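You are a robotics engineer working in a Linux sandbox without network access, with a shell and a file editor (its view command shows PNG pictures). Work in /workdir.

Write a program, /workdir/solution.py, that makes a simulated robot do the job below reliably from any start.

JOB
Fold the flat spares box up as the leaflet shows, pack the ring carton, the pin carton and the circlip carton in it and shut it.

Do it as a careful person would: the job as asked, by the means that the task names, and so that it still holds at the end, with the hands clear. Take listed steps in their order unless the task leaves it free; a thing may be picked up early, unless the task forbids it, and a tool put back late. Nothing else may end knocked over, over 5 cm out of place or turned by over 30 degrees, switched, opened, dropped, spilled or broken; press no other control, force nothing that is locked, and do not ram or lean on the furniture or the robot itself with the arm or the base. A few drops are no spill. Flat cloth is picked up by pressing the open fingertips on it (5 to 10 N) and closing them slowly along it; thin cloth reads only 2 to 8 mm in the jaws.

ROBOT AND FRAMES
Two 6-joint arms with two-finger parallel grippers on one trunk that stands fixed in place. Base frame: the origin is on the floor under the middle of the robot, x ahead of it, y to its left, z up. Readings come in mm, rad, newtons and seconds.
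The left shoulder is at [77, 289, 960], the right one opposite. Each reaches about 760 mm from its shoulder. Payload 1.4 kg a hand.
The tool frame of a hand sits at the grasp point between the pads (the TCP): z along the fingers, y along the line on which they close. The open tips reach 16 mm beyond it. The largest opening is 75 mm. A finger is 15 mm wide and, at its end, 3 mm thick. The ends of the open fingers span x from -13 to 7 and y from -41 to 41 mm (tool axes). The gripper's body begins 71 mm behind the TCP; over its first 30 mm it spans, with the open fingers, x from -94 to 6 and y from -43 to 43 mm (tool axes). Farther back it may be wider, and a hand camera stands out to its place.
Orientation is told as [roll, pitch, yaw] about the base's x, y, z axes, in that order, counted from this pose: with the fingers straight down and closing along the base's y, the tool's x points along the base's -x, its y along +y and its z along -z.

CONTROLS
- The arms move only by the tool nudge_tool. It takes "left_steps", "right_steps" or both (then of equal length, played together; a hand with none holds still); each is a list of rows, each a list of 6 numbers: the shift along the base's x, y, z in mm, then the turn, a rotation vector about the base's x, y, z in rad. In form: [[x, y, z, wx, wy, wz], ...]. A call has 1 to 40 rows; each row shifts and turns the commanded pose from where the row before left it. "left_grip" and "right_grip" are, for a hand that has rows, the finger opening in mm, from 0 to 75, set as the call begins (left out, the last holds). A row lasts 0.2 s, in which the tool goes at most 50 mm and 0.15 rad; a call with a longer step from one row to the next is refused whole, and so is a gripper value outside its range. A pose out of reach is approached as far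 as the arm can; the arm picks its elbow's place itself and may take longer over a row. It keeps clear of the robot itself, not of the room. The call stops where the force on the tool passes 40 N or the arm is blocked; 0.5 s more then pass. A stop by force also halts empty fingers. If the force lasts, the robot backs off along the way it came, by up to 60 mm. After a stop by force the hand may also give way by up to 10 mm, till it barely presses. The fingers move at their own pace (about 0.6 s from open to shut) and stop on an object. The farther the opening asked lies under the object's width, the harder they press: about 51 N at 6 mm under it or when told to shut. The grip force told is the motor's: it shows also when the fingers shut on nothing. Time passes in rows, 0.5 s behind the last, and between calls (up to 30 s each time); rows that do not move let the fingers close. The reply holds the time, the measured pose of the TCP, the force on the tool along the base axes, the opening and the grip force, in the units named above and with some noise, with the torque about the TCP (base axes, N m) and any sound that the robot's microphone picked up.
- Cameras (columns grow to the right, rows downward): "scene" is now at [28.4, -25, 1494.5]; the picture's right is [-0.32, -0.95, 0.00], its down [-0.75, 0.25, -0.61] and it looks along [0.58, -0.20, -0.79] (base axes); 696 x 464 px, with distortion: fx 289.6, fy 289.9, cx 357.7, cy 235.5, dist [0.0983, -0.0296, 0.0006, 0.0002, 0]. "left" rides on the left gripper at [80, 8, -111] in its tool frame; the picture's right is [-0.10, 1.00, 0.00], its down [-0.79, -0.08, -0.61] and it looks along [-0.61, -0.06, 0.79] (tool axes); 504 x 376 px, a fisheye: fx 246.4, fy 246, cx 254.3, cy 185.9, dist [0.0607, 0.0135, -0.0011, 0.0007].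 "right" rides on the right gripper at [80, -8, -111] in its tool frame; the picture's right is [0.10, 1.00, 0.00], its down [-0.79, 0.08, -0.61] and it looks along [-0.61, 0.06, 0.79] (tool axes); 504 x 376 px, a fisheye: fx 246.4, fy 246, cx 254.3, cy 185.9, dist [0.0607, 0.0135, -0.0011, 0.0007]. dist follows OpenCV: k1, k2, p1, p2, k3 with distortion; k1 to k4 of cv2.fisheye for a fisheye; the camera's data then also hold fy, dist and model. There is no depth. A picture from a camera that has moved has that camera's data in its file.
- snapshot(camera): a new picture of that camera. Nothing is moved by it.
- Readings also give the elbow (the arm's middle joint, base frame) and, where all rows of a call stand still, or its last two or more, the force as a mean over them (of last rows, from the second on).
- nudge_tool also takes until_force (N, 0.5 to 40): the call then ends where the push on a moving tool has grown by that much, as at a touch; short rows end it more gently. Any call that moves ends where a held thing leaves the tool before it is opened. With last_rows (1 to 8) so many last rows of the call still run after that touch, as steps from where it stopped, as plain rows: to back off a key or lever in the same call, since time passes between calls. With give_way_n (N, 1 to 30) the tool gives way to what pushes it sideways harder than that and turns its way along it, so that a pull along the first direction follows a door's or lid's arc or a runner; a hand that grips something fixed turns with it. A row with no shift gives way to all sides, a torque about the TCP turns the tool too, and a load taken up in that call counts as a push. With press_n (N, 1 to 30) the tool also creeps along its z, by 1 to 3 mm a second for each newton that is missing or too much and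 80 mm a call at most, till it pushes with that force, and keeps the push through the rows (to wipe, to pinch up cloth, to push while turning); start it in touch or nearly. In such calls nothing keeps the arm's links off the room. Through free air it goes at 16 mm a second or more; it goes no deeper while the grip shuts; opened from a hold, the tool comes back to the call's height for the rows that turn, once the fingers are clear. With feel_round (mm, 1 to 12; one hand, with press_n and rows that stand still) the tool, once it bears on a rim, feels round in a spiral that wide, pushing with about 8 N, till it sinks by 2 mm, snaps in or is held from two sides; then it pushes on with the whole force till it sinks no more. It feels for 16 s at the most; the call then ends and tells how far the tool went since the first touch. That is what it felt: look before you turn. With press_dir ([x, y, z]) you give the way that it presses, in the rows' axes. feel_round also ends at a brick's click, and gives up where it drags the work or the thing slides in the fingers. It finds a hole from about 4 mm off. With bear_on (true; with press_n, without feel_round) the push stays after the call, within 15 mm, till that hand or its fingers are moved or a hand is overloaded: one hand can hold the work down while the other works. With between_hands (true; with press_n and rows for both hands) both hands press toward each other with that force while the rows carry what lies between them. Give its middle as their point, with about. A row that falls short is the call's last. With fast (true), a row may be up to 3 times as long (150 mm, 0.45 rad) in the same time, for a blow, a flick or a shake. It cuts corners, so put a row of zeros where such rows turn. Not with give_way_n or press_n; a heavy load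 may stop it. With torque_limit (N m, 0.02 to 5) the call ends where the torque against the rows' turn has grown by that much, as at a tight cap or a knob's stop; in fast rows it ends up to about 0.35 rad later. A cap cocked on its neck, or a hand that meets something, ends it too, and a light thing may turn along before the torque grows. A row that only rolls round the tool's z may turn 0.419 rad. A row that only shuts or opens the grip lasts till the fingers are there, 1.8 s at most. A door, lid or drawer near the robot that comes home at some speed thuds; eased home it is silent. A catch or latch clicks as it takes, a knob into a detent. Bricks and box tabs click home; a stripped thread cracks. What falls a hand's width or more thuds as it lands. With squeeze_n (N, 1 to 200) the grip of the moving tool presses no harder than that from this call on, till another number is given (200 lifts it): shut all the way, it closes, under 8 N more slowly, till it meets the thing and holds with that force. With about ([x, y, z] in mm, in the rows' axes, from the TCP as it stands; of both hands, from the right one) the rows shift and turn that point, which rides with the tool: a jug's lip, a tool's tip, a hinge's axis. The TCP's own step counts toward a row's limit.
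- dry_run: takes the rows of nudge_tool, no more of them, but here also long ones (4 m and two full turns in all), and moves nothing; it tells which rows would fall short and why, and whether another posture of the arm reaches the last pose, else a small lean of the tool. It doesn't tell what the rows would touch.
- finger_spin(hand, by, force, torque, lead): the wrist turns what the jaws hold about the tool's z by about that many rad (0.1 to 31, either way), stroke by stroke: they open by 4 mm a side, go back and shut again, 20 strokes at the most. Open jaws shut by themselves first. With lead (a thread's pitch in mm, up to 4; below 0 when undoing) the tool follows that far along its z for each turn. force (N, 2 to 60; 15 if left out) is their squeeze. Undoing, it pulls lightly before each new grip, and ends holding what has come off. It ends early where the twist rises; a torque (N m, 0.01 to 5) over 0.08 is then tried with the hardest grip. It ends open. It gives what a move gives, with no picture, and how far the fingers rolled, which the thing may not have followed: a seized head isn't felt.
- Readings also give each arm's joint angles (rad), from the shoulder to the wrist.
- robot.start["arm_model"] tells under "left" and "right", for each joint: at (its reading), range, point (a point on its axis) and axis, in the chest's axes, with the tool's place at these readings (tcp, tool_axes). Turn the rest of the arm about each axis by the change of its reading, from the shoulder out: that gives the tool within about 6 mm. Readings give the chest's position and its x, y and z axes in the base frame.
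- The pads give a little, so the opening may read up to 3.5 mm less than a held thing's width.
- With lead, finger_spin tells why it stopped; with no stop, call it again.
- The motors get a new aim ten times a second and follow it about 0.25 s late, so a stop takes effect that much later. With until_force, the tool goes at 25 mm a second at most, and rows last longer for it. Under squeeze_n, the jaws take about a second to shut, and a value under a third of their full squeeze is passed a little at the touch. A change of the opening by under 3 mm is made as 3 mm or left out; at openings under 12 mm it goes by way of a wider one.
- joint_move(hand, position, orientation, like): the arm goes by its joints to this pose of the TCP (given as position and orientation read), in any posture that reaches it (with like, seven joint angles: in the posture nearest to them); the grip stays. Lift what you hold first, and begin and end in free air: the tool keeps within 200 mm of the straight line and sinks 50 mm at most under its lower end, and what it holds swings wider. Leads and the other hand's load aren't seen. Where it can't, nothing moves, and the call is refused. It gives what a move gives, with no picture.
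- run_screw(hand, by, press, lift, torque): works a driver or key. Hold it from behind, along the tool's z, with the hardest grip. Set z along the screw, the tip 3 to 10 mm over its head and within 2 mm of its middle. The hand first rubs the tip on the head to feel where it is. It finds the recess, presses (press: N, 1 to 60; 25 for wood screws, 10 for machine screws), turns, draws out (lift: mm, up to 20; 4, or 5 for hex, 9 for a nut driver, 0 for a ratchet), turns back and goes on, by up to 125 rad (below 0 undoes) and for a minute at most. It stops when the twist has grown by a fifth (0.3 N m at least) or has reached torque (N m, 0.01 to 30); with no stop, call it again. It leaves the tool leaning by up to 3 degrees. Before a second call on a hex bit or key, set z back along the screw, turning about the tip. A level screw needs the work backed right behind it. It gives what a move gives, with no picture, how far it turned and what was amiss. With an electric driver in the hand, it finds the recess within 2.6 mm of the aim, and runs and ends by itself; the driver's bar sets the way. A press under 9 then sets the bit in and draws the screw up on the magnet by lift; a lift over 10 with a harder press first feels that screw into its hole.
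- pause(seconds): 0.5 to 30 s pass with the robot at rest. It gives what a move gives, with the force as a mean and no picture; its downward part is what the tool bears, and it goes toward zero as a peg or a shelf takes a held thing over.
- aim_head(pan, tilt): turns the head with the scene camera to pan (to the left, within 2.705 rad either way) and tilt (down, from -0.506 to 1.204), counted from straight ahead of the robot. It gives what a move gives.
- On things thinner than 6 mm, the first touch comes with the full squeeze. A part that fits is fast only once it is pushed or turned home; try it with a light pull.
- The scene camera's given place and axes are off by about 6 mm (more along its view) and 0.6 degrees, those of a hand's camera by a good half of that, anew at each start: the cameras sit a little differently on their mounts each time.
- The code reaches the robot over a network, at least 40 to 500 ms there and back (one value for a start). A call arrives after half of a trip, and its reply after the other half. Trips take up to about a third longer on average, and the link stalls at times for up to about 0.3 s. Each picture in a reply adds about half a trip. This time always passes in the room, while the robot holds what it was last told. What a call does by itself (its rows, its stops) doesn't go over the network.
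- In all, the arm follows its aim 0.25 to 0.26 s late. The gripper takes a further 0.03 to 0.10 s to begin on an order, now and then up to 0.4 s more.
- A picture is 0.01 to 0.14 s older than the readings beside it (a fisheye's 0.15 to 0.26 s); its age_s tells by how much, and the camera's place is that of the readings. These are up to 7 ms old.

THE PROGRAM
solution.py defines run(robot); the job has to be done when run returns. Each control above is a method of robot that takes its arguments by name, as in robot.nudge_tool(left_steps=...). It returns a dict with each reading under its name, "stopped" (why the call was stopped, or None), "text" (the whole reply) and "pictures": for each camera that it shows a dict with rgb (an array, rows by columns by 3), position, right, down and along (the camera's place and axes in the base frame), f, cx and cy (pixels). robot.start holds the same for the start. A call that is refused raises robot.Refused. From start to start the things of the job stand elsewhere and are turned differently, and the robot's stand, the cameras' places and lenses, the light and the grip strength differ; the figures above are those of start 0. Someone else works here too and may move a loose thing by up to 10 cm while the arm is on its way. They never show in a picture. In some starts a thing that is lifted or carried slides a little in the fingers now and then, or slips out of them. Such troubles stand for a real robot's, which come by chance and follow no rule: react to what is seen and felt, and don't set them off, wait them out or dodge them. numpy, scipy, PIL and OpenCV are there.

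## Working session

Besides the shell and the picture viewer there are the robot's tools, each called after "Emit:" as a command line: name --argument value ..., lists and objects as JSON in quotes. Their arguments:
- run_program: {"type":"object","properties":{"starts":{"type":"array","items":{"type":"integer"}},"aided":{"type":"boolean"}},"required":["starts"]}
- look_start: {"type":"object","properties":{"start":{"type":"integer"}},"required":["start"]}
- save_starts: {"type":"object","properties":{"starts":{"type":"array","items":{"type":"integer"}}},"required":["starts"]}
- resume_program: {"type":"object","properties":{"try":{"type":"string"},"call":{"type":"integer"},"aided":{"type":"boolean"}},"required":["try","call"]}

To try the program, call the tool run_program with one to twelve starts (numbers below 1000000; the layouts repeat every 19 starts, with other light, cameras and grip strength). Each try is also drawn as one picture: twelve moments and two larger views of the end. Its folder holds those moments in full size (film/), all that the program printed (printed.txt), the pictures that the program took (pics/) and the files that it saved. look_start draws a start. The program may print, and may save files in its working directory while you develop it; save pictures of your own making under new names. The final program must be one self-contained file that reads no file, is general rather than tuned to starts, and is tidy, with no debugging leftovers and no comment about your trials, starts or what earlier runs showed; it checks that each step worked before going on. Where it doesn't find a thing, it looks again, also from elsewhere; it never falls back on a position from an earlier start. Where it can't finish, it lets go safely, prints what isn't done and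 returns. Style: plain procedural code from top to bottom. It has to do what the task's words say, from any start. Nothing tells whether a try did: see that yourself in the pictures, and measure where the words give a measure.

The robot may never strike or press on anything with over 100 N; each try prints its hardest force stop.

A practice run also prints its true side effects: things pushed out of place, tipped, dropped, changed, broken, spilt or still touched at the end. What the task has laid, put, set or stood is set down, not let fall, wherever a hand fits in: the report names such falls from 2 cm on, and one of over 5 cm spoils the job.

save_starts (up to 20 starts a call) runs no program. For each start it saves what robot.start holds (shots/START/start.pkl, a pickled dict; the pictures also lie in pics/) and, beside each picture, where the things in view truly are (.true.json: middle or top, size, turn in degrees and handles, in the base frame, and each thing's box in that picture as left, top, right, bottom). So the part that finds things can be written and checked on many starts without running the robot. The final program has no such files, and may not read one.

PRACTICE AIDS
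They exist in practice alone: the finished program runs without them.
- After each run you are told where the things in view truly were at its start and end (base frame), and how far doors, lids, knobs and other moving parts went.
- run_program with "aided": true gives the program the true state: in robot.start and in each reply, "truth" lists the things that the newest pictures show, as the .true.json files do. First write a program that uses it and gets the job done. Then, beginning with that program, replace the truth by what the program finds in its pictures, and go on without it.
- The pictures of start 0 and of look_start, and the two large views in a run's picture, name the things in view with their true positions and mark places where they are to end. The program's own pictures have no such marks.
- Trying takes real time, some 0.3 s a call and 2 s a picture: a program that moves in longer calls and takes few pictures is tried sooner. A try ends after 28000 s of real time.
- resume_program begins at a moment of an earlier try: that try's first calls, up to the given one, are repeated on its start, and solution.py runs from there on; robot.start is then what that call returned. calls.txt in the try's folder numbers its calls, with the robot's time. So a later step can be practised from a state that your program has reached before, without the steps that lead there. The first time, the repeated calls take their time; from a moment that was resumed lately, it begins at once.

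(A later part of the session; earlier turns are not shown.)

Emit:
run_program --starts '[87,88,89,90,91,92,93,94,95,96,97,98]' --aided true

```text
start 87: the program ran to its end; ended at 1281 s after 611 calls; force stops 0; side effects: none; picture: runs/113_start87/film.png
truly, at the start (base frame, mm): flat spares box middle [378.0, 106.0, 741.0], turned 20.0 degrees; ring carton middle [284.0, -132.0, 749.0], turned 124.0 degrees; flat spares box inside top [377.0, 107.0, 743.0], turned 20.0 degrees; pin carton middle [454.0, -94.0, 750.0], turned -67.0 degrees; circlip carton middle [444.0, -179.0, 749.0], turned 69.0 degrees; flat spares box left side middle [264.0, 65.0, 741.0], turned to 0.0 degrees (shut 90.0, open 0.0); flat spares box left front ear middle [297.0, -27.0, 741.0], turned to -0.0 degrees (shut 90.0, open 0.0); flat spares box left back ear middle [232.0, 155.0, 741.0], turned to 0.0 degrees (shut 90.0, open 0.0); flat spares box front wall middle [410.0, 15.0, 741.0], turned to -0.0 degrees (shut 90.0, open 0.0); flat spares box back wall middle [346.0, 196.0, 741.0], turned to -0.0 degrees (shut 90.0, open 0.0); flat spares box wall top middle [419.0, -10.0, 741.0], turned to -0.0 degrees (shut 90.0, open 0.0); flat spares box inner wall middle [428.0, -36.0, 741.0], turned to -0.0 degrees (shut 90.0, open 0.0); flat spares box left lid wing middle [210.0, 247.0, 741.0], turned to 0.0 degrees (shut 90.0, open 0.0); flat spares box lid middle [315.0, 281.0, 741.0], turned to -0.0 degrees (shut 90.0, open 0.0); flat spares box right side middle [491.0, 146.0, 741.0], turned to 0.0 degrees (shut 90.0, open 0.0); flat spares box right front ear middle [524.0, 54.0, 741.0], turned to -0.0 degrees (shut 90.0, open 0.0)
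truly, at the end (base frame, mm): flat spares box inside top [425.0, 53.0, 743.0], turned 28.0 degrees; flat spares box back wall middle [393.0, 116.0, 766.0], turned to 87.5 degrees (shut 90.0, open 0.0); flat spares box lid middle [423.0, 58.0, 788.0], turned to 93.9 degrees (shut 90.0, open 0.0); flat spares box right side middle [512.0, 96.0, 766.0], turned to 89.6 degrees (shut 90.0, open 0.0); leaflet middle [667.0, 214.0, 873.0], turned -90.0 degrees
truly, parts that move: flat spares box left side turns from 90 (shut) to 0 (open) degrees: 0 at the start, 0 to 134.1 on the way, 89.6 at the end; flat spares box left front ear turns from 90 (shut) to 0 (open) degrees: -0 at the start, -0 to 139.1 on the way, 89.6 at the end; flat spares box left back ear turns from 90 (shut) to 0 (open) degrees: 0 at the start, 0 to 153.8 on the way, 89.7 at the end; flat spares box front wall turns from 90 (shut) to 0 (open) degrees: -0 at the start, -0 to 103.4 on the way, 89.4 at the end; flat spares box back wall turns from 90 (shut) to 0 (open) degrees: -0 at the start, -0.1 to 90.6 on the way, 87.5 at the end; flat spares box wall top turns from 90 (shut) to 0 (open) degrees: -0 at the start, -0 to 98.7 on the way, 83.5 at the end; flat spares box inner wall turns from 90 (shut) to 0 (open) degrees: -0 at the start, -1.3 to 108 on the way, 95.6 at the end; flat spares box left lid wing turns from 90 (shut) to 0 (open) degrees: 0 at the start, -0.3 to 152.7 on the way, 87.9 at the end

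start 88: the program ran to its end; ended at 1202 s after 598 calls; force stops 0; side effects: none; picture: runs/113_start88/film.png
truly, at the start (base frame, mm): flat spares box middle [449.0, 51.0, 741.0], turned -15.0 degrees; ring carton middle [368.0, -212.0, 749.0], turned -168.0 degrees; flat spares box inside top [449.0, 53.0, 743.0], turned -15.0 degrees; pin carton middle [533.0, -213.0, 750.0], turned 163.0 degrees; circlip carton middle [604.0, -146.0, 749.0], turned 81.0 degrees; flat spares box left side middle [333.0, 83.0, 741.0], turned to 0.0 degrees (shut 90.0, open 0.0); flat spares box left back ear middle [358.0, 175.0, 741.0], turned to 0.0 degrees (shut 90.0, open 0.0); flat spares box left front ear middle [307.0, -11.0, 741.0], turned to -0.0 degrees (shut 90.0, open 0.0); flat spares box inner wall middle [409.0, -94.0, 741.0], turned to 0.0 degrees (shut 90.0, open 0.0); flat spares box back wall middle [474.0, 143.0, 741.0], turned to -0.0 degrees (shut 90.0, open 0.0); flat spares box front wall middle [423.0, -41.0, 741.0], turned to -0.0 degrees (shut 90.0, open 0.0); flat spares box wall top middle [416.0, -68.0, 741.0], turned to -0.0 degrees (shut 90.0, open 0.0); flat spares box left lid wing middle [393.0, 263.0, 741.0], turned to 0.0 degrees (shut 90.0, open 0.0); flat spares box lid middle [499.0, 231.0, 741.0], turned to 0.0 degrees (shut 90.0, open 0.0); flat spares box right side middle [565.0, 19.0, 741.0], turned to 0.0 degrees (shut 90.0, open 0.0); flat spares box right front ear middle [539.0, -75.0, 741.0], turned to -0.0 degrees (shut 90.0, open 0.0)
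truly, at the end (base frame, mm): flat spares box inside top [431.0, 45.0, 743.0], turned 0.0 degrees; flat spares box left back ear middle [361.0, 111.0, 766.0], turned to 89.5 degrees (shut 90.0, open 0.0); flat spares box back wall middle [431.0, 116.0, 766.0], turned to 87.5 degrees (shut 90.0, open 0.0); flat spares box left lid wing middle [339.0, 48.0, 768.0], turned to 88.5 degrees (shut 90.0, open 0.0); flat spares box lid middle [431.0, 50.0, 786.0], turned to 95.1 degrees (shut 90.0, open 0.0); flat spares box left side middle [334.0, 43.0, 766.0], turned to 89.7 degrees (shut 90.0, open 0.0)
truly, parts that move: flat spares box left side turns from 90 (shut) to 0 (open) degrees: 0 at the start, 0 to 135.4 on the way, 89.7 at the end; flat spares box left back ear turns from 90 (shut) to 0 (open) degrees: 0 at the start, -2 to 155.3 on the way, 89.5 at the end; flat spares box left front ear turns from 90 (shut) to 0 (open) degrees: -0 at the start, -2.1 to 143.8 on the way, 89.6 at the end; flat spares box inner wall turns from 90 (shut) to 0 (open) degrees: 0 at the start, -1.3 to 109.7 on the way, 89.5 at the end; flat spares box back wall turns from 90 (shut) to 0 (open) degrees: -0 at the start, -0.2 to 90.6 on the way, 87.5 at the end; flat spares box front wall turns from 90 (shut) to 0 (open) degrees: -0 at the start, -0.1 to 105.3 on the way, 89.4 at the end; flat spares box wall top turns from 90 (shut) to 0 (open) degrees: -0 at the start, -0 to 98.8 on the way, 89.7 at the end; flat spares box left lid wing turns from 90 (shut) to 0 (open) degrees: 0 at the start, -1.4 to 155.5 on the way, 88.5 at the end

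start 89: the program ran to its end; ended at 1172 s after 602 calls; force stops 0; side effects: none; picture: runs/113_start89/film.png
truly, at the start (base frame, mm): flat spares box middle [459.0, 157.0, 741.0], turned 20.0 degrees; ring carton middle [509.0, -105.0, 749.0], turned 111.0 degrees; flat spares box inside top [458.0, 159.0, 743.0], turned 20.0 degrees; pin carton middle [408.0, -192.0, 750.0], turned -41.0 degrees; circlip carton middle [630.0, -114.0, 749.0], turned -91.0 degrees; flat spares box left side middle [345.0, 117.0, 741.0], turned to 0.0 degrees (shut 90.0, open 0.0); flat spares box left back ear middle [314.0, 206.0, 741.0], turned to 0.0 degrees (shut 90.0, open 0.0); flat spares box left front ear middle [378.0, 25.0, 741.0], turned to -0.0 degrees (shut 90.0, open 0.0); flat spares box left lid wing middle [292.0, 299.0, 741.0], turned to 0.0 degrees (shut 90.0, open 0.0); flat spares box back wall middle [427.0, 247.0, 741.0], turned to -0.0 degrees (shut 90.0, open 0.0); flat spares box front wall middle [491.0, 67.0, 741.0], turned to -0.0 degrees (shut 90.0, open 0.0); flat spares box lid middle [397.0, 333.0, 741.0], turned to -0.0 degrees (shut 90.0, open 0.0); flat spares box wall top middle [500.0, 41.0, 741.0], turned to -0.0 degrees (shut 90.0, open 0.0); flat spares box inner wall middle [509.0, 16.0, 741.0], turned to -0.0 degrees (shut 90.0, open 0.0); flat spares box lid flap middle [368.0, 414.0, 741.0], turned to 0.0 degrees (shut 90.0, open 0.0); flat spares box right side middle [573.0, 197.0, 741.0], turned to 0.0 degrees (shut 90.0, open 0.0)
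truly, at the end (base frame, mm): flat spares box inside top [425.0, 29.0, 743.0], turned 1.0 degrees; flat spares box left back ear middle [354.0, 95.0, 766.0], turned to 89.4 degrees (shut 90.0, open 0.0); flat spares box back wall middle [424.0, 100.0, 766.0], turned to 87.4 degrees (shut 90.0, open 0.0); flat spares box left lid wing middle [332.0, 31.0, 771.0], turned to 87.8 degrees (shut 90.0, open 0.0); flat spares box lid middle [425.0, 35.0, 789.0], turned to 93.3 degrees (shut 90.0, open 0.0); flat spares box wall top middle [426.0, -41.0, 790.0], turned to 79.0 degrees (shut 90.0, open 0.0); flat spares box left side middle [328.0, 26.0, 766.0], turned to 89.5 degrees (shut 90.0, open 0.0)
truly, parts that move: flat spares box left side turns from 90 (shut) to 0 (open) degrees: 0 at the start, 0 to 134 on the way, 89.5 at the end; flat spares box left back ear turns from 90 (shut) to 0 (open) degrees: 0 at the start, 0 to 153.8 on the way, 89.4 at the end; flat spares box left front ear turns from 90 (shut) to 0 (open) degrees: -0 at the start, -0 to 142.9 on the way, 89.6 at the end; flat spares box left lid wing turns from 90 (shut) to 0 (open) degrees: 0 at the start, 0 to 151.7 on the way, 87.8 at the end; flat spares box back wall turns from 90 (shut) to 0 (open) degrees: -0 at the start, -0.3 to 90.6 on the way, 87.4 at the end; flat spares box front wall turns from 90 (shut) to 0 (open) degrees: -0 at the start, -0 to 102.6 on the way, 89.5 at the end; flat spares box lid turns from 90 (shut) to 0 (open) degrees: -0 at the start, -0.1 to 93.3 on the way, 93.3 at the end; flat spares box wall top turns from 90 (shut) to 0 (open) degrees: -0 at the start, -0 to 98.4 on the way, 79 at the end

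start 90: the program ran to its end; ended at 1506 s after 695 calls; force stops 0; side effects: none; picture: runs/113_start90/film.png
truly, at the start (base frame, mm): flat spares box middle [301.0, 43.0, 741.0], turned 7.0 degrees; ring carton middle [238.0, -277.0, 749.0], turned -94.0 degrees; flat spares box inside top [301.0, 45.0, 743.0], turned 7.0 degrees; pin carton middle [200.0, -173.0, 750.0], turned 138.0 degrees; circlip carton middle [333.0, -280.0, 749.0], turned -172.0 degrees; flat spares box front wall middle [312.0, -52.0, 741.0], turned to -0.0 degrees (shut 90.0, open 0.0); flat spares box left side middle [181.0, 29.0, 741.0], turned to 0.0 degrees (shut 90.0, open 0.0); flat spares box back wall middle [290.0, 138.0, 741.0], turned to -0.0 degrees (shut 90.0, open 0.0); flat spares box wall top middle [315.0, -79.0, 741.0], turned to -0.0 degrees (shut 90.0, open 0.0); flat spares box left front ear middle [192.0, -68.0, 741.0], turned to -0.0 degrees (shut 90.0, open 0.0); flat spares box left back ear middle [170.0, 124.0, 741.0], turned to 0.0 degrees (shut 90.0, open 0.0); flat spares box inner wall middle [318.0, -106.0, 741.0], turned to -0.0 degrees (shut 90.0, open 0.0); flat spares box right side middle [421.0, 57.0, 741.0], turned to 0.0 degrees (shut 90.0, open 0.0); flat spares box right front ear middle [432.0, -40.0, 741.0], turned to -0.0 degrees (shut 90.0, open 0.0); flat spares box right back ear middle [410.0, 151.0, 741.0], turned to 0.0 degrees (shut 90.0, open 0.0); flat spares box lid middle [280.0, 228.0, 741.0], turned to -0.0 degrees (shut 90.0, open 0.0)
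truly, at the end (base frame, mm): flat spares box inside top [378.0, 35.0, 743.0], turned 23.0 degrees; flat spares box back wall middle [350.0, 100.0, 766.0], turned to 87.5 degrees (shut 90.0, open 0.0); flat spares box lid middle [376.0, 40.0, 787.0], turned to 94.3 degrees (shut 90.0, open 0.0); flat spares box left front ear middle [343.0, -56.0, 766.0], turned to 89.6 degrees (shut 90.0, open 0.0); flat spares box right side middle [468.0, 71.0, 766.0], turned to 89.6 degrees (shut 90.0, open 0.0); leaflet middle [611.0, 130.0, 873.0], turned -87.0 degrees; flat spares box wall top middle [405.0, -30.0, 790.0], turned to 80.4 degrees (shut 90.0, open 0.0)
truly, parts that move: flat spares box front wall turns from 90 (shut) to 0 (open) degrees: -0 at the start, -3 to 97.5 on the way, 89.5 at the end; flat spares box left side turns from 90 (shut) to 0 (open) degrees: 0 at the start, 0 to 135 on the way, 89.6 at the end; flat spares box back wall turns from 90 (shut) to 0 (open) degrees: -0 at the start, -0.8 to 90.6 on the way, 87.5 at the end; flat spares box wall top turns from 90 (shut) to 0 (open) degrees: -0 at the start, -0 to 98.2 on the way, 80.4 at the end; flat spares box left front ear turns from 90 (shut) to 0 (open) degrees: -0 at the start, -1.4 to 128.9 on the way, 89.6 at the end; flat spares box left back ear turns from 90 (shut) to 0 (open) degrees: 0 at the start, -1.4 to 153.9 on the way, 89.8 at the end; flat spares box inner wall turns from 90 (shut) to 0 (open) degrees: -0 at the start, -1.3 to 109.8 on the way, 98.6 at the end; flat spares box right side turns from 90 (shut) to 0 (open) degrees: 0 at the start, 0 to 133.4 on the way, 89.6 at the end

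start 91: the program ran to its end; ended at 1309 s after 628 calls; force stops 1, the hardest at 40 N; side effects: none; picture: runs/113_start91/film.png
truly, at the start (base frame, mm): flat spares box middle [355.0, 105.0, 741.0], turned 15.0 degrees; ring carton middle [355.0, -171.0, 749.0], turned -72.0 degrees; flat spares box inside top [355.0, 107.0, 743.0], turned 15.0 degrees; pin carton middle [435.0, -197.0, 750.0], turned 33.0 degrees; circlip carton middle [459.0, -111.0, 749.0], turned -172.0 degrees; flat spares box left side middle [239.0, 74.0, 741.0], turned to 0.0 degrees (shut 90.0, open 0.0); flat spares box back wall middle [331.0, 198.0, 741.0], turned to -0.0 degrees (shut 90.0, open 0.0); flat spares box front wall middle [380.0, 13.0, 741.0], turned to -0.0 degrees (shut 90.0, open 0.0); flat spares box left back ear middle [214.0, 166.0, 741.0], turned to 0.0 degrees (shut 90.0, open 0.0); flat spares box wall top middle [387.0, -14.0, 741.0], turned to -0.0 degrees (shut 90.0, open 0.0); flat spares box left front ear middle [264.0, -20.0, 741.0], turned to -0.0 degrees (shut 90.0, open 0.0); flat spares box right side middle [472.0, 136.0, 741.0], turned to 0.0 degrees (shut 90.0, open 0.0); flat spares box inner wall middle [394.0, -40.0, 741.0], turned to -0.0 degrees (shut 90.0, open 0.0); flat spares box right back ear middle [447.0, 228.0, 741.0], turned to 0.0 degrees (shut 90.0, open 0.0); flat spares box lid middle [307.0, 285.0, 741.0], turned to -0.0 degrees (shut 90.0, open 0.0); flat spares box right front ear middle [497.0, 42.0, 741.0], turned to -0.0 degrees (shut 90.0, open 0.0)
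truly, at the end (base frame, mm): flat spares box middle [412.0, 41.0, 741.0], turned -1.0 degrees; flat spares box inside top [412.0, 42.0, 743.0], turned -1.0 degrees; flat spares box left back ear middle [345.0, 111.0, 766.0], turned to 89.7 degrees (shut 90.0, open 0.0); flat spares box back wall middle [414.0, 113.0, 766.0], turned to 87.5 degrees (shut 90.0, open 0.0); leaflet middle [630.0, 273.0, 873.0], turned -90.0 degrees; flat spares box left lid wing middle [320.0, 48.0, 768.0], turned to 88.9 degrees (shut 90.0, open 0.0); flat spares box lid middle [413.0, 48.0, 786.0], turned to 95.3 degrees (shut 90.0, open 0.0); flat spares box left side middle [316.0, 43.0, 766.0], turned to 89.7 degrees (shut 90.0, open 0.0); flat spares box wall top middle [411.0, -28.0, 790.0], turned to 81.7 degrees (shut 90.0, open 0.0)
truly, parts that move: flat spares box left side turns from 90 (shut) to 0 (open) degrees: 0 at the start, 0 to 128.3 on the way, 89.7 at the end; flat spares box back wall turns from 90 (shut) to 0 (open) degrees: -0 at the start, -0.6 to 90.6 on the way, 87.5 at the end; flat spares box front wall turns from 90 (shut) to 0 (open) degrees: -0 at the start, -0 to 97.4 on the way, 89.5 at the end; flat spares box left back ear turns from 90 (shut) to 0 (open) degrees: 0 at the start, 0 to 155.6 on the way, 89.7 at the end; flat spares box wall top turns from 90 (shut) to 0 (open) degrees: -0 at the start, -0 to 98.1 on the way, 81.7 at the end; flat spares box left front ear turns from 90 (shut) to 0 (open) degrees: -0 at the start, -0 to 127.8 on the way, 89.6 at the end; flat spares box right side turns from 90 (shut) to 0 (open) degrees: 0 at the start, 0 to 134.4 on the way, 89.7 at the end; flat spares box inner wall turns from 90 (shut) to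 0 (open) degrees: -0 at the start, -1.3 to 107.9 on the way, 97.3 at the end

start 92: the program ran to its end; ended at 1277 s after 590 calls; force stops 0; side effects: none; picture: runs/113_start92/film.png
truly, at the start (base frame, mm): flat spares box middle [359.0, 159.0, 741.0], turned 22.0 degrees; ring carton middle [342.0, -188.0, 749.0], turned 72.0 degrees; flat spares box inside top [358.0, 160.0, 743.0], turned 22.0 degrees; pin carton middle [454.0, -85.0, 750.0], turned 115.0 degrees; circlip carton middle [235.0, -62.0, 749.0], turned 9.0 degrees; flat spares box left side middle [246.0, 114.0, 741.0], turned to 0.0 degrees (shut 90.0, open 0.0); flat spares box back wall middle [323.0, 248.0, 741.0], turned to -0.0 degrees (shut 90.0, open 0.0); flat spares box left back ear middle [212.0, 203.0, 741.0], turned to 0.0 degrees (shut 90.0, open 0.0); flat spares box front wall middle [394.0, 70.0, 741.0], turned to -0.0 degrees (shut 90.0, open 0.0); flat spares box left front ear middle [282.0, 24.0, 741.0], turned to -0.0 degrees (shut 90.0, open 0.0); flat spares box wall top middle [404.0, 44.0, 741.0], turned to -0.0 degrees (shut 90.0, open 0.0); flat spares box inner wall middle [414.0, 19.0, 741.0], turned to -0.0 degrees (shut 90.0, open 0.0); flat spares box right side middle [471.0, 203.0, 741.0], turned to 0.0 degrees (shut 90.0, open 0.0); flat spares box lid middle [290.0, 332.0, 741.0], turned to -0.0 degrees (shut 90.0, open 0.0); flat spares box left lid wing middle [187.0, 294.0, 741.0], turned to 0.0 degrees (shut 90.0, open 0.0); flat spares box right back ear middle [436.0, 292.0, 741.0], turned to 0.0 degrees (shut 90.0, open 0.0)
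truly, at the end (base frame, mm): flat spares box inside top [428.0, 45.0, 743.0], turned 2.0 degrees; flat spares box left back ear middle [356.0, 108.0, 766.0], turned to 89.6 degrees (shut 90.0, open 0.0); flat spares box back wall middle [425.0, 115.0, 766.0], turned to 87.5 degrees (shut 90.0, open 0.0); flat spares box lid middle [428.0, 50.0, 787.0], turned to 94.6 degrees (shut 90.0, open 0.0); flat spares box left lid wing middle [335.0, 44.0, 769.0], turned to 88.4 degrees (shut 90.0, open 0.0); flat spares box left side middle [331.0, 39.0, 766.0], turned to 89.6 degrees (shut 90.0, open 0.0); leaflet middle [671.0, 233.0, 873.0], turned -90.0 degrees; flat spares box wall top middle [431.0, -26.0, 790.0], turned to 80.4 degrees (shut 90.0, open 0.0)
truly, parts that move: flat spares box left side turns from 90 (shut) to 0 (open) degrees: 0 at the start, 0 to 134.2 on the way, 89.6 at the end; flat spares box back wall turns from 90 (shut) to 0 (open) degrees: -0 at the start, -0.2 to 90.6 on the way, 87.5 at the end; flat spares box left back ear turns from 90 (shut) to 0 (open) degrees: 0 at the start, -0.3 to 155.7 on the way, 89.6 at the end; flat spares box front wall turns from 90 (shut) to 0 (open) degrees: -0 at the start, -0 to 97.4 on the way, 89.5 at the end; flat spares box left front ear turns from 90 (shut) to 0 (open) degrees: -0 at the start, -0.3 to 130.6 on the way, 89.6 at the end; flat spares box wall top turns from 90 (shut) to 0 (open) degrees: -0 at the start, -0 to 98 on the way, 80.4 at the end; flat spares box inner wall turns from 90 (shut) to 0 (open) degrees: -0 at the start, -0 to 110 on the way, 98.6 at the end; flat spares box right side turns from 90 (shut) to 0 (open) degrees: 0 at the start, 0 to 134.5 on the way, 89.6 at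 the end

start 93: the program ran to its end; ended at 1338 s after 626 calls; force stops 1, the hardest at 40 N; side effects: none; picture: runs/113_start93/film.png
truly, at the start (base frame, mm): flat spares box middle [427.0, 135.0, 741.0], turned 36.0 degrees; ring carton middle [315.0, -131.0, 749.0], turned -164.0 degrees; flat spares box inside top [426.0, 136.0, 743.0], turned 36.0 degrees; pin carton middle [535.0, -163.0, 750.0], turned -39.0 degrees; circlip carton middle [515.0, -101.0, 749.0], turned -160.0 degrees; flat spares box left back ear middle [274.0, 142.0, 741.0], turned to 0.0 degrees (shut 90.0, open 0.0); flat spares box left side middle [329.0, 65.0, 741.0], turned to 0.0 degrees (shut 90.0, open 0.0); flat spares box back wall middle [371.0, 213.0, 741.0], turned to -0.0 degrees (shut 90.0, open 0.0); flat spares box left lid wing middle [227.0, 224.0, 741.0], turned to 0.0 degrees (shut 90.0, open 0.0); flat spares box left front ear middle [386.0, -15.0, 741.0], turned to -0.0 degrees (shut 90.0, open 0.0); flat spares box lid middle [319.0, 286.0, 741.0], turned to -0.0 degrees (shut 90.0, open 0.0); flat spares box front wall middle [483.0, 57.0, 741.0], turned to -0.0 degrees (shut 90.0, open 0.0); flat spares box wall top middle [499.0, 35.0, 741.0], turned to -0.0 degrees (shut 90.0, open 0.0); flat spares box inner wall middle [515.0, 13.0, 741.0], turned to -0.0 degrees (shut 90.0, open 0.0); flat spares box right back ear middle [469.0, 283.0, 741.0], turned to 0.0 degrees (shut 90.0, open 0.0); flat spares box right side middle [525.0, 205.0, 741.0], turned to 0.0 degrees (shut 90.0, open 0.0)
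truly, at the end (base frame, mm): flat spares box middle [431.0, 49.0, 741.0], turned 28.0 degrees; flat spares box inside top [430.0, 51.0, 743.0], turned 28.0 degrees; flat spares box back wall middle [397.0, 114.0, 766.0], turned to 87.4 degrees (shut 90.0, open 0.0); flat spares box left back ear middle [289.0, 76.0, 765.0], turned to -36.3 degrees (shut 90.0, open 0.0); flat spares box lid middle [428.0, 56.0, 787.0], turned to 94.8 degrees (shut 90.0, open 0.0); flat spares box left front ear middle [403.0, -43.0, 766.0], turned to 89.6 degrees (shut 90.0, open 0.0)
truly, parts that move: flat spares box left back ear turns from 90 (shut) to 0 (open) degrees: 0 at the start, -38 to 0 on the way, -36.3 at the end; flat spares box left side turns from 90 (shut) to 0 (open) degrees: 0 at the start, 0 to 134.1 on the way, 88.8 at the end; flat spares box back wall turns from 90 (shut) to 0 (open) degrees: -0 at the start, -0.1 to 87.5 on the way, 87.4 at the end; flat spares box left lid wing turns from 90 (shut) to 0 (open) degrees: 0 at the start, -2.3 to 152.3 on the way, 88 at the end; flat spares box left front ear turns from 90 (shut) to 0 (open) degrees: -0 at the start, -0.2 to 128.1 on the way, 89.6 at the end; flat spares box lid turns from 90 (shut) to 0 (open) degrees: -0 at the start, -0.1 to 94.8 on the way, 94.8 at the end; flat spares box front wall turns from 90 (shut) to 0 (open) degrees: -0 at the start, -0.1 to 98.6 on the way, 89.4 at the end; flat spares box wall top turns from 90 (shut) to 0 (open) degrees: -0 at the start, -0 to 96.8 on the way, 83.7 at the end

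start 94: the program ran to its end; ended at 1353 s after 651 calls; force stops 0; side effects: none; picture: runs/113_start94/film.png
truly, at the start (base frame, mm): flat spares box middle [338.0, 138.0, 741.0], turned 24.0 degrees; ring carton middle [473.0, -67.0, 749.0], turned -132.0 degrees; flat spares box inside top [338.0, 140.0, 743.0], turned 24.0 degrees; pin carton middle [530.0, -124.0, 750.0], turned 74.0 degrees; circlip carton middle [567.0, -29.0, 749.0], turned 55.0 degrees; flat spares box back wall middle [300.0, 226.0, 741.0], turned to -0.0 degrees (shut 90.0, open 0.0); flat spares box right back ear middle [410.0, 274.0, 741.0], turned to 0.0 degrees (shut 90.0, open 0.0); flat spares box right side middle [449.0, 187.0, 741.0], turned to 0.0 degrees (shut 90.0, open 0.0); flat spares box lid middle [264.0, 309.0, 741.0], turned to -0.0 degrees (shut 90.0, open 0.0); flat spares box right lid wing middle [363.0, 356.0, 741.0], turned to 0.0 degrees (shut 90.0, open 0.0); flat spares box left back ear middle [190.0, 177.0, 741.0], turned to 0.0 degrees (shut 90.0, open 0.0); flat spares box left side middle [228.0, 90.0, 741.0], turned to 0.0 degrees (shut 90.0, open 0.0); flat spares box front wall middle [377.0, 51.0, 741.0], turned to -0.0 degrees (shut 90.0, open 0.0); flat spares box right front ear middle [488.0, 98.0, 741.0], turned to -0.0 degrees (shut 90.0, open 0.0); flat spares box left lid wing middle [162.0, 267.0, 741.0], turned to 0.0 degrees (shut 90.0, open 0.0); flat spares box wall top middle [388.0, 26.0, 741.0], turned to -0.0 degrees (shut 90.0, open 0.0)
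truly, at the end (base frame, mm): flat spares box inside top [429.0, 56.0, 743.0], turned 6.0 degrees; leaflet middle [532.0, 430.0, 873.0], turned -46.0 degrees; flat spares box left back ear middle [353.0, 116.0, 766.0], turned to 89.6 degrees (shut 90.0, open 0.0); flat spares box back wall middle [422.0, 127.0, 766.0], turned to 87.5 degrees (shut 90.0, open 0.0); flat spares box lid middle [428.0, 61.0, 787.0], turned to 94.6 degrees (shut 90.0, open 0.0); flat spares box left lid wing middle [336.0, 50.0, 769.0], turned to 88.4 degrees (shut 90.0, open 0.0); flat spares box left side middle [333.0, 45.0, 766.0], turned to 89.7 degrees (shut 90.0, open 0.0)
truly, parts that move: flat spares box back wall turns from 90 (shut) to 0 (open) degrees: -0 at the start, -0.6 to 90.6 on the way, 87.5 at the end; flat spares box right back ear turns from 90 (shut) to 0 (open) degrees: 0 at the start, 0 to 153.1 on the way, 90.7 at the end; flat spares box right side turns from 90 (shut) to 0 (open) degrees: 0 at the start, 0 to 134.1 on the way, 88.7 at the end; flat spares box lid turns from 90 (shut) to 0 (open) degrees: -0 at the start, -0 to 94.6 on the way, 94.6 at the end; flat spares box right lid wing turns from 90 (shut) to 0 (open) degrees: 0 at the start, 0 to 154.4 on the way, 89 at the end; flat spares box left back ear turns from 90 (shut) to 0 (open) degrees: 0 at the start, -2.3 to 157.2 on the way, 89.6 at the end; flat spares box left side turns from 90 (shut) to 0 (open) degrees: 0 at the start, 0 to 135.6 on the way, 89.7 at the end; flat spares box front wall turns from 90 (shut) to 0 (open) degrees: -0 at the start, -0 to 95.1 on the way, 89.5 at the end

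start 95: the program ran to its end; ended at 1546 s after 678 calls; force stops 0; side effects: none; picture: runs/113_start95/film.png
truly, at the start (base frame, mm): flat spares box middle [484.0, 100.0, 741.0], turned -9.0 degrees; ring carton middle [482.0, -226.0, 749.0], turned -63.0 degrees; flat spares box inside top [484.0, 102.0, 743.0], turned -9.0 degrees; pin carton middle [589.0, -179.0, 750.0], turned -159.0 degrees; circlip carton middle [415.0, -128.0, 749.0], turned 177.0 degrees; flat spares box left side middle [365.0, 118.0, 741.0], turned to 0.0 degrees (shut 90.0, open 0.0); flat spares box left front ear middle [350.0, 22.0, 741.0], turned to -0.0 degrees (shut 90.0, open 0.0); flat spares box left back ear middle [379.0, 212.0, 741.0], turned to 0.0 degrees (shut 90.0, open 0.0); flat spares box front wall middle [470.0, 6.0, 741.0], turned to -0.0 degrees (shut 90.0, open 0.0); flat spares box back wall middle [498.0, 195.0, 741.0], turned to -0.0 degrees (shut 90.0, open 0.0); flat spares box wall top middle [466.0, -21.0, 741.0], turned to -0.0 degrees (shut 90.0, open 0.0); flat spares box left lid wing middle [403.0, 304.0, 741.0], turned to 0.0 degrees (shut 90.0, open 0.0); flat spares box inner wall middle [462.0, -48.0, 741.0], turned to -0.0 degrees (shut 90.0, open 0.0); flat spares box lid middle [511.0, 285.0, 741.0], turned to -0.0 degrees (shut 90.0, open 0.0); flat spares box right side middle [603.0, 82.0, 741.0], turned to 0.0 degrees (shut 90.0, open 0.0); flat spares box right front ear middle [589.0, -14.0, 741.0], turned to -0.0 degrees (shut 90.0, open 0.0)
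truly, at the end (base frame, mm): flat spares box middle [442.0, 61.0, 741.0], turned 0.0 degrees; flat spares box inside top [442.0, 63.0, 743.0], turned 0.0 degrees; flat spares box left back ear middle [373.0, 130.0, 766.0], turned to 89.4 degrees (shut 90.0, open 0.0); flat spares box back wall middle [443.0, 134.0, 766.0], turned to 87.5 degrees (shut 90.0, open 0.0); flat spares box left lid wing middle [350.0, 66.0, 769.0], turned to 89.0 degrees (shut 90.0, open 0.0); flat spares box left side middle [346.0, 62.0, 766.0], turned to 89.5 degrees (shut 90.0, open 0.0); flat spares box lid middle [443.0, 68.0, 788.0], turned to 94.1 degrees (shut 90.0, open 0.0)
truly, parts that move: flat spares box left side turns from 90 (shut) to 0 (open) degrees: 0 at the start, 0 to 134.7 on the way, 89.5 at the end; flat spares box left front ear turns from 90 (shut) to 0 (open) degrees: -0 at the start, -1 to 131 on the way, 89.6 at the end; flat spares box left back ear turns from 90 (shut) to 0 (open) degrees: 0 at the start, -0.9 to 153.9 on the way, 89.4 at the end; flat spares box front wall turns from 90 (shut) to 0 (open) degrees: -0 at the start, -0 to 100 on the way, 89.5 at the end; flat spares box back wall turns from 90 (shut) to 0 (open) degrees: -0 at the start, -0.1 to 90.6 on the way, 87.5 at the end; flat spares box wall top turns from 90 (shut) to 0 (open) degrees: -0 at the start, -0 to 98.8 on the way, 82.3 at the end; flat spares box left lid wing turns from 90 (shut) to 0 (open) degrees: 0 at the start, -0.2 to 155.4 on the way, 89 at the end; flat spares box inner wall turns from 90 (shut) to 0 (open) degrees: -0 at the start, -1.4 to 108.6 on the way, 96.8 at the end

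start 96: the program ran to its end; ended at 1339 s after 673 calls; force stops 0; side effects: none; picture: runs/113_start96/film.png
truly, at the start (base frame, mm): flat spares box middle [490.0, 120.0, 741.0], turned 4.0 degrees; ring carton middle [612.0, -178.0, 749.0], turned -52.0 degrees; flat spares box inside top [490.0, 122.0, 743.0], turned 4.0 degrees; pin carton middle [485.0, -88.0, 750.0], turned 15.0 degrees; circlip carton middle [445.0, -173.0, 749.0], turned -140.0 degrees; flat spares box left side middle [370.0, 112.0, 741.0], turned to 0.0 degrees (shut 90.0, open 0.0); flat spares box left back ear middle [364.0, 207.0, 741.0], turned to 0.0 degrees (shut 90.0, open 0.0); flat spares box left front ear middle [376.0, 15.0, 741.0], turned to -0.0 degrees (shut 90.0, open 0.0); flat spares box inner wall middle [500.0, -30.0, 741.0], turned to -0.0 degrees (shut 90.0, open 0.0); flat spares box left lid wing middle [368.0, 302.0, 741.0], turned to 0.0 degrees (shut 90.0, open 0.0); flat spares box wall top middle [498.0, -3.0, 741.0], turned to -0.0 degrees (shut 90.0, open 0.0); flat spares box back wall middle [484.0, 216.0, 741.0], turned to -0.0 degrees (shut 90.0, open 0.0); flat spares box front wall middle [497.0, 25.0, 741.0], turned to -0.0 degrees (shut 90.0, open 0.0); flat spares box lid middle [478.0, 306.0, 741.0], turned to 0.0 degrees (shut 90.0, open 0.0); flat spares box right side middle [611.0, 128.0, 741.0], turned to 0.0 degrees (shut 90.0, open 0.0); flat spares box lid flap middle [473.0, 392.0, 741.0], turned to 0.0 degrees (shut 90.0, open 0.0)
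truly, at the end (base frame, mm): flat spares box inside top [442.0, 50.0, 743.0], turned 0.0 degrees; flat spares box left back ear middle [373.0, 117.0, 766.0], turned to 89.4 degrees (shut 90.0, open 0.0); flat spares box back wall middle [442.0, 121.0, 766.0], turned to 87.5 degrees (shut 90.0, open 0.0); flat spares box left lid wing middle [350.0, 53.0, 768.0], turned to 88.4 degrees (shut 90.0, open 0.0); flat spares box left side middle [346.0, 48.0, 766.0], turned to 89.7 degrees (shut 90.0, open 0.0); flat spares box lid middle [442.0, 55.0, 786.0], turned to 95.1 degrees (shut 90.0, open 0.0)
truly, parts that move: flat spares box left side turns from 90 (shut) to 0 (open) degrees: 0 at the start, 0 to 130.5 on the way, 89.7 at the end; flat spares box left back ear turns from 90 (shut) to 0 (open) degrees: 0 at the start, 0 to 152.9 on the way, 89.4 at the end; flat spares box left front ear turns from 90 (shut) to 0 (open) degrees: -0 at the start, -0 to 131.6 on the way, 89.6 at the end; flat spares box inner wall turns from 90 (shut) to 0 (open) degrees: -0 at the start, -0.1 to 109.7 on the way, 89.7 at the end; flat spares box left lid wing turns from 90 (shut) to 0 (open) degrees: 0 at the start, -1.2 to 155.5 on the way, 88.4 at the end; flat spares box wall top turns from 90 (shut) to 0 (open) degrees: -0 at the start, -0 to 95.8 on the way, 89.5 at the end; flat spares box back wall turns from 90 (shut) to 0 (open) degrees: -0 at the start, -0.7 to 90.6 on the way, 87.5 at the end; flat spares box front wall turns from 90 (shut) to 0 (open) degrees: -0 at the start, -0 to 100.9 on the way, 89.4 at the end

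start 97: the program ran to its end; ended at 1497 s after 630 calls; force stops 0; side effects: none; picture: runs/113_start97/film.png
truly, at the start (base frame, mm): flat spares box middle [437.0, 122.0, 741.0], turned 14.0 degrees; ring carton middle [409.0, -154.0, 749.0], turned -121.0 degrees; flat spares box inside top [437.0, 124.0, 743.0], turned 14.0 degrees; pin carton middle [487.0, -105.0, 750.0], turned 123.0 degrees; circlip carton middle [289.0, -77.0, 749.0], turned 168.0 degrees; flat spares box left side middle [320.0, 92.0, 741.0], turned to 0.0 degrees (shut 90.0, open 0.0); flat spares box left back ear middle [297.0, 184.0, 741.0], turned to 0.0 degrees (shut 90.0, open 0.0); flat spares box left front ear middle [344.0, -2.0, 741.0], turned to -0.0 degrees (shut 90.0, open 0.0); flat spares box back wall middle [413.0, 215.0, 741.0], turned to -0.0 degrees (shut 90.0, open 0.0); flat spares box left lid wing middle [283.0, 278.0, 741.0], turned to 0.0 degrees (shut 90.0, open 0.0); flat spares box front wall middle [461.0, 29.0, 741.0], turned to -0.0 degrees (shut 90.0, open 0.0); flat spares box wall top middle [468.0, 3.0, 741.0], turned to -0.0 degrees (shut 90.0, open 0.0); flat spares box inner wall middle [474.0, -23.0, 741.0], turned to -0.0 degrees (shut 90.0, open 0.0); flat spares box lid middle [391.0, 302.0, 741.0], turned to -0.0 degrees (shut 90.0, open 0.0); flat spares box right side middle [554.0, 152.0, 741.0], turned to 0.0 degrees (shut 90.0, open 0.0); flat spares box right back ear middle [530.0, 244.0, 741.0], turned to 0.0 degrees (shut 90.0, open 0.0)
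truly, at the end (base frame, mm): flat spares box inside top [416.0, 55.0, 743.0], turned 3.0 degrees; flat spares box left back ear middle [342.0, 117.0, 766.0], turned to 89.7 degrees (shut 90.0, open 0.0); flat spares box back wall middle [412.0, 126.0, 766.0], turned to 87.5 degrees (shut 90.0, open 0.0); flat spares box lid middle [416.0, 60.0, 787.0], turned to 94.5 degrees (shut 90.0, open 0.0); flat spares box left lid wing middle [323.0, 52.0, 769.0], turned to 88.2 degrees (shut 90.0, open 0.0); flat spares box left side middle [319.0, 47.0, 766.0], turned to 89.6 degrees (shut 90.0, open 0.0); flat spares box wall top middle [420.0, -15.0, 790.0], turned to 81.2 degrees (shut 90.0, open 0.0)
truly, parts that move: flat spares box left side turns from 90 (shut) to 0 (open) degrees: 0 at the start, 0 to 134.1 on the way, 89.6 at the end; flat spares box left back ear turns from 90 (shut) to 0 (open) degrees: 0 at the start, 0 to 154.3 on the way, 89.7 at the end; flat spares box left front ear turns from 90 (shut) to 0 (open) degrees: -0 at the start, -0 to 143.4 on the way, 89.6 at the end; flat spares box back wall turns from 90 (shut) to 0 (open) degrees: -0 at the start, -0.4 to 90.6 on the way, 87.5 at the end; flat spares box left lid wing turns from 90 (shut) to 0 (open) degrees: 0 at the start, -0.9 to 151.9 on the way, 88.2 at the end; flat spares box front wall turns from 90 (shut) to 0 (open) degrees: -0 at the start, -0 to 105.2 on the way, 89.5 at the end; flat spares box wall top turns from 90 (shut) to 0 (open) degrees: -0 at the start, -0 to 98.8 on the way, 81.2 at the end; flat spares box inner wall turns from 90 (shut) to 0 (open) degrees: -0 at the start, -1.4 to 108.7 on the way, 97.9 at the end

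start 98: the program ran to its end; ended at 1420 s after 566 calls; force stops 0; side effects: kit box is still touched; picture: runs/113_start98/film.png
truly, at the start (base frame, mm): flat spares box middle [465.0, 247.0, 741.0], turned -160.0 degrees; ring carton middle [431.0, -119.0, 749.0], turned -96.0 degrees; flat spares box inside top [466.0, 246.0, 743.0], turned -160.0 degrees; pin carton middle [531.0, -169.0, 750.0], turned 56.0 degrees; circlip carton middle [362.0, -13.0, 749.0], turned 164.0 degrees; flat spares box right side middle [352.0, 205.0, 741.0], turned to 0.0 degrees (shut 90.0, open 0.0); flat spares box right back ear middle [385.0, 116.0, 741.0], turned to 0.0 degrees (shut 90.0, open 0.0); flat spares box right front ear middle [318.0, 297.0, 741.0], turned to -0.0 degrees (shut 90.0, open 0.0); flat spares box back wall middle [498.0, 157.0, 741.0], turned to -0.0 degrees (shut 90.0, open 0.0); flat spares box front wall middle [432.0, 337.0, 741.0], turned to -0.0 degrees (shut 90.0, open 0.0); flat spares box right lid wing middle [427.0, 32.0, 741.0], turned to 0.0 degrees (shut 90.0, open 0.0); flat spares box wall top middle [422.0, 363.0, 741.0], turned to -0.0 degrees (shut 90.0, open 0.0); flat spares box inner wall middle [413.0, 388.0, 741.0], turned to 0.0 degrees (shut 90.0, open 0.0); flat spares box lid middle [530.0, 73.0, 741.0], turned to 0.0 degrees (shut 90.0, open 0.0); flat spares box left side middle [578.0, 289.0, 741.0], turned to 0.0 degrees (shut 90.0, open 0.0); flat spares box left back ear middle [611.0, 200.0, 741.0], turned to 0.0 degrees (shut 90.0, open 0.0)
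truly, at the end (base frame, mm): flat spares box middle [493.0, 68.0, 741.0], turned 7.0 degrees; ring carton middle [431.0, -119.0, 749.0], turned -96.0 degrees; flat spares box inside top [493.0, 70.0, 743.0], turned 7.0 degrees; pin carton middle [531.0, -169.0, 750.0], turned 56.0 degrees; circlip carton middle [362.0, -13.0, 749.0], turned 164.0 degrees; flat spares box back wall middle [482.0, 164.0, 741.0], turned to 0.0 degrees (shut 90.0, open 0.0); flat spares box left back ear middle [408.0, 136.0, 770.0], turned to 71.7 degrees (shut 90.0, open 0.0); flat spares box left side middle [392.0, 56.0, 765.0], turned to 77.4 degrees (shut 90.0, open 0.0); flat spares box right back ear middle [561.0, 151.0, 771.0], turned to 76.8 degrees (shut 90.0, open 0.0); flat spares box inner wall middle [508.0, -57.0, 787.0], turned to 14.6 degrees (shut 90.0, open 0.0); flat spares box right front ear middle [577.0, 2.0, 772.0], turned to 75.5 degrees (shut 90.0, open 0.0); flat spares box left front ear middle [429.0, -15.0, 771.0], turned to 76.3 degrees (shut 90.0, open 0.0); flat spares box wall top middle [507.0, -49.0, 761.0], turned to 41.8 degrees (shut 90.0, open 0.0); flat spares box front wall middle [505.0, -25.0, 750.0], turned to 19.6 degrees (shut 90.0, open 0.0); flat spares box right side middle [595.0, 80.0, 765.0], turned to 75.9 degrees (shut 90.0, open 0.0); flat spares box lid middle [472.0, 253.0, 741.0], turned to -0.0 degrees (shut 90.0, open 0.0)
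truly, parts that move: flat spares box right side turns from 90 (shut) to 0 (open) degrees: 0 at the start, 0 to 134.5 on the way, 75.9 at the end; flat spares box right back ear turns from 90 (shut) to 0 (open) degrees: 0 at the start, -0.6 to 134.4 on the way, 76.8 at the end; flat spares box right front ear turns from 90 (shut) to 0 (open) degrees: -0 at the start, -0.7 to 131.9 on the way, 75.5 at the end; flat spares box back wall turns from 90 (shut) to 0 (open) degrees: -0 at the start, -0.8 to 0.2 on the way, 0 at the end; flat spares box front wall turns from 90 (shut) to 0 (open) degrees: -0 at the start, -0 to 66.1 on the way, 19.6 at the end; flat spares box right lid wing turns from 90 (shut) to 0 (open) degrees: 0 at the start, 0 to 0.4 on the way, 0.4 at the end; flat spares box wall top turns from 90 (shut) to 0 (open) degrees: -0 at the start, -0 to 82.8 on the way, 41.8 at the end; flat spares box inner wall turns from 90 (shut) to 0 (open) degrees: 0 at the start, -1.4 to 35.4 on the way, 14.6 at the end
```

```bash
cd /workdir; ./p "" 130 '!!|--- (end|fail)|Error|thud'
```

```text
== 113_start87
 321 !! no clear way was found for the right hand 
--- end at call 611, clock 1281
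== 113_start88
--- end at call 598, clock 1202
== 113_start89
--- end at call 602, clock 1172
== 113_start90
 221 !! the box did not follow the hand  s- 93 fr -3 TILT 2
 530 !! the box does not look as it should  lid 23 flp 43
--- end at call 695, clock 1505
== 113_start91
 474 !! a carton is not in the jaws  bk 20
--- end at call 628, clock 1308
== 113_start92
--- end at call 590, clock 1276
== 113_start93
 299 !! the right hand was stopped at the box 
 320 !! the inner wall was not caught 
--- end at call 626, clock 1337
== 113_start94
 435 !! the box does not look as it should  lid 28
--- end at call 651, clock 1352
== 113_start95
 324 !! the right hand cannot reach where it is needed  s- 89 fe- 90 s+ 89 fe+ 90 fr 91 rim 78 in 102
--- end at call 678, clock 1545
== 113_start96
 117 !! the box does not look as it should  s+ 42
 570 !! a carton is not in the jaws 
--- end at call 673, clock 1339
== 113_start97
--- end at call 630, clock 1494
== 113_start98
 128 !! the box does not look as it should  s- 55
 303 !! the box does not look as it should  fe- 76 fe+ 76 fr 34 rim 8 in 1
 329 !! the inner wall was not caught  fr -0 rim 63 in 22
 566 !! the front wall does not come up 
--- fail at call 566, clock 1420
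```

```bash
cd /workdir; grep -v '^$' runs/113_start93/out.txt | sed -n '/--- raise_sides/,/--- raise_back/p' | cut -c1-150 | sed 's/hold \[.*var/var/'
```

```text
--- raise_sides at call 29, clock 57
  29 >> pry side-: l 0.0/0.0 at [-145.    0.] z [   0.   -0. -100.] var 0.0 0s
  31 l 69/72 box 427 135 y36 (-2 -1 -0)
  42 l 69/70 box 424 133 y36 (-2 -2 -0) s- 26
  42 >> lift side-: r 0.1/0.7 at [-145.    0.] z [  9.  17. -98.] var 0.0 1s
  46 r 70/71 box 424 133 y36 (-1 -1 -1)
       pushed 98% 4.7 N  s- 94
  60 r 63/63 box 424 133 y36 (-2 -1 -0) s- 54/50
  60 >> stroke side-: r 0.1/0.3 at [-145.    0.] z [  0.  24. -97.] var 0.0 2s
  62 r 53/53 box 424 133 y36 (-2 -1 -0)
       pushed 98% 3.1 N  s- 134
  72 r 60/73 box 424 133 y36 (-3 -1 -0) s- 77 be- -0/88MISS
  72 >> pry side+: l 0.0/1.0 at [145.   0.] z [   0.   -0. -100.] var 0.0 0s
  76 l 73/74 box 424 133 y36 (-2 -1 -1)
  87 l 95/99 box 423 133 y36 (-3 -2 -0) be- -0/88MISS s+ 12/15
  87 >> lift side+: l 0.3/1.3 at [145.   0.] z [ -5. -46. -89.] var 0.0 1s
  92 l 74/75 box 423 133 y36 (-3 -2 -1) be- -0/88MISS
       pushed 99% 3.8 N  s+ 79
 105 l 69/80 box 421 133 y37 (-3 -2 -0) be- -0/89MISS s+ 45
 105 >> stroke side+: l 0.2/0.6 at [145. -45.] z [  0. -47. -88.] var 0.0 1s
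 107 l 81/81 box 421 133 y37 (-2 -2 -0) be- -0/89MISS
       pushed 100% 3.5 N  s+ 134
 118 l 76/76 box 421 133 y37 (-3 -2 -0) be- -0/89MISS s+ 78/74
--- fold_ears at call 118, clock 243
 118 >> stroke front ear-: r 0.8/1.2 at [-141. -114.] z [ 52.   0. -86.] var 0.0 1s
 124 r 63/67 box 420 133 y37 (-2 -1 -0) be- -0/89MISS
       pushed 100% 1.1 N  s- 71 fe- 126
 137 r 55/55 box 420 133 y37 (-3 -2 -0) fe- 74 be- -0/89MISS
 137 >> slide l at [-103.2  -30.    24. ] from [417. 131.  37.] to [410.  90. -15.]
 141 l 73/83 box 420 133 y37 (-5 -2 +0) be- -0/89MISS
 149 l 84/88 box 413 94 y-15 (-3 +0 +0) s- 78/75 be- -0/89MISS
 149 >> stroke front ear+: r 1.7/2.2 at [ 141. -114.] z [-19.  43. -88.] var 0.0 7s
 153 r 93/97 box 413 94 y-15 (-3 +2 -1) be- -0/89MISS
       pushed 100% 0.8 N  s+ 70 fe+ 134
 166 r 96/105 box 413 94 y-15 (-4 -0 -0) be- -0/89MISS fe+ 79/85
 166 >> slide l at [-102.9  -30.    24. ] from [409.  94. -15.] to [410. 105.   0.]
 170 l 69/81 box 413 94 y-15 (-4 -0 -0) be- -0/90MISS fe+ 79/85
 178 l 79/83 box 409 100 y-2 (-3 +2 +1) be- -0/90MISS
 178 >> stroke back ear+: l 2.3/2.8 at [141. 114.] z [ -5. -69. -72.] var 0.0 4s
 183 l 63/72 box 409 100 y-2 (-3 -1 +0) be- -0/86MISS
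       pushed 100% 0.7 N  be+ 137
 196 l 78/91 box 409 100 y-2 (-4 +1 +0) be- -0/86MISS be+ 80
 196 >> stroke side+: l 0.2/0.2 at [145.  30.] z [  0. -24. -97.] var 0.0 1s
 198 l 53/57 box 409 100 y-2 (-3 +0 +0) be- -0/86MISS
       pushed 100% 1.5 N  s+ 92
 205 l 52/58 box 409 100 y-2 (-4 +1 +0) be- -0/86MISS s+ 78
--- raise_front at call 205, clock 450
 205 >> pry inner: l 0.0/3.8 at [ -15. -171.] z [   0.   -0. -100.] var 0.0 9s
 209 l 56/74 box 408 100 y-2 (-4 +0 +0) be- -0/86MISS
 220 l 87/89 box 408 98 y-2 (-4 -1 +0) be- -0/86MISS rim 3
 220 >> pry inner: r 0.0/4.7 at [ -15. -171.] z [ 14.  -1. -99.] var 0.5 10s
 223 r 82/94 box 408 98 y-2 (-3 -0 +0) be- -0/86MISS
 234 r 90/92 box 407 94 y-2 (-3 +0 +0) be- -0/86MISS
 234 >> lift inner: r 0.6/1.9 at [   0. -171.] z [ 59.   2. -80.] var 1.0 1s
 238 r 59/68 box 408 92 y-2 (-4 +1 +0) be- -0/86MISS
       pushed 100% 2.6 N  s- 73 fe- 80 fe+ 82 fr 65 rim 16 in 8
 256 r 78/80 box 408 92 y-2 (-4 -0 +0) fe- 74 be- -0/86MISS fe+ 79 fr 34 rim 8/5 in 1
--- lock_front at call 256, clock 590
 256 >> roll inner: r 0.0/0.5 at 0 z [ 13.  -0. -99.] var 0.0 1s
 260 r 30/66 box 408 92 y-2 (-3 -1 +0) be- -0/86MISS
       pushed 98% 9.7 N  fe- 128 s+ 73 fe+ 129 fr 98 rim 53 in 12
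 293 r 57/62 box 409 91 y-2 (-4 +1 +0) s- 89 fe- 90 be- -0/86MISS s+ 89 fe+ 90 fr 90 rim 77/80 in 102/99
   [299] stopped in row 3 (right hand): the force on the tool passed its limit at 40 N (the readings are from after the stop); the commanded pose is n
 299 !! the right hand was stopped at the box 
 309 A 220/260 box 409 91 y-2 (-2 +0 +1) be- -0/86MISS
 309 >> roll inner: r 2.0/3.1 at 12 z [ 13.  -0. -99.] var 0.5 1s
 313 r 67/75 box 410 89 y-2 (-3 +2 +0) be- -0/86MISS rim 77/107MISS in 102/75MISS
       pushed 0% 7.8 N 
 320 !! the inner wall was not caught 
 328 A 220/254 box 408 93 y-2 (-3 +0 +0) fe- 90/97 be- -0/86MISS
 328 >> roll inner: r 0.4/1.4 at 0 z [ 13.  -0. -99.] var 1.0 1s
 334 r 79/85 box 409 91 y-2 (-4 +3 +0) be- -0/91MISS in 100/90
   [335] heard: click, click
       pushed 0% 7.8 N  rim 81
 349 r 65/71 box 409 89 y-1 (-4 +3 -1) be- -0/90MISS
--- square_back_ears at call 349, clock 820
 349 >> stroke back ear+: l 0.1/1.2 at [141. 110.] z [-11. -32. -94.] var 0.0 1s
 357 l 47/69 box 406 90 y-2 (-4 +1 +0) be- -0/90MISS
       pushed 99% 0.9 N  be+ 154
 367 l 54/72 box 406 90 y-2 (-5 +0 +0) be- -0/90MISS be+ 92
--- raise_back at call 367, clock 858
```

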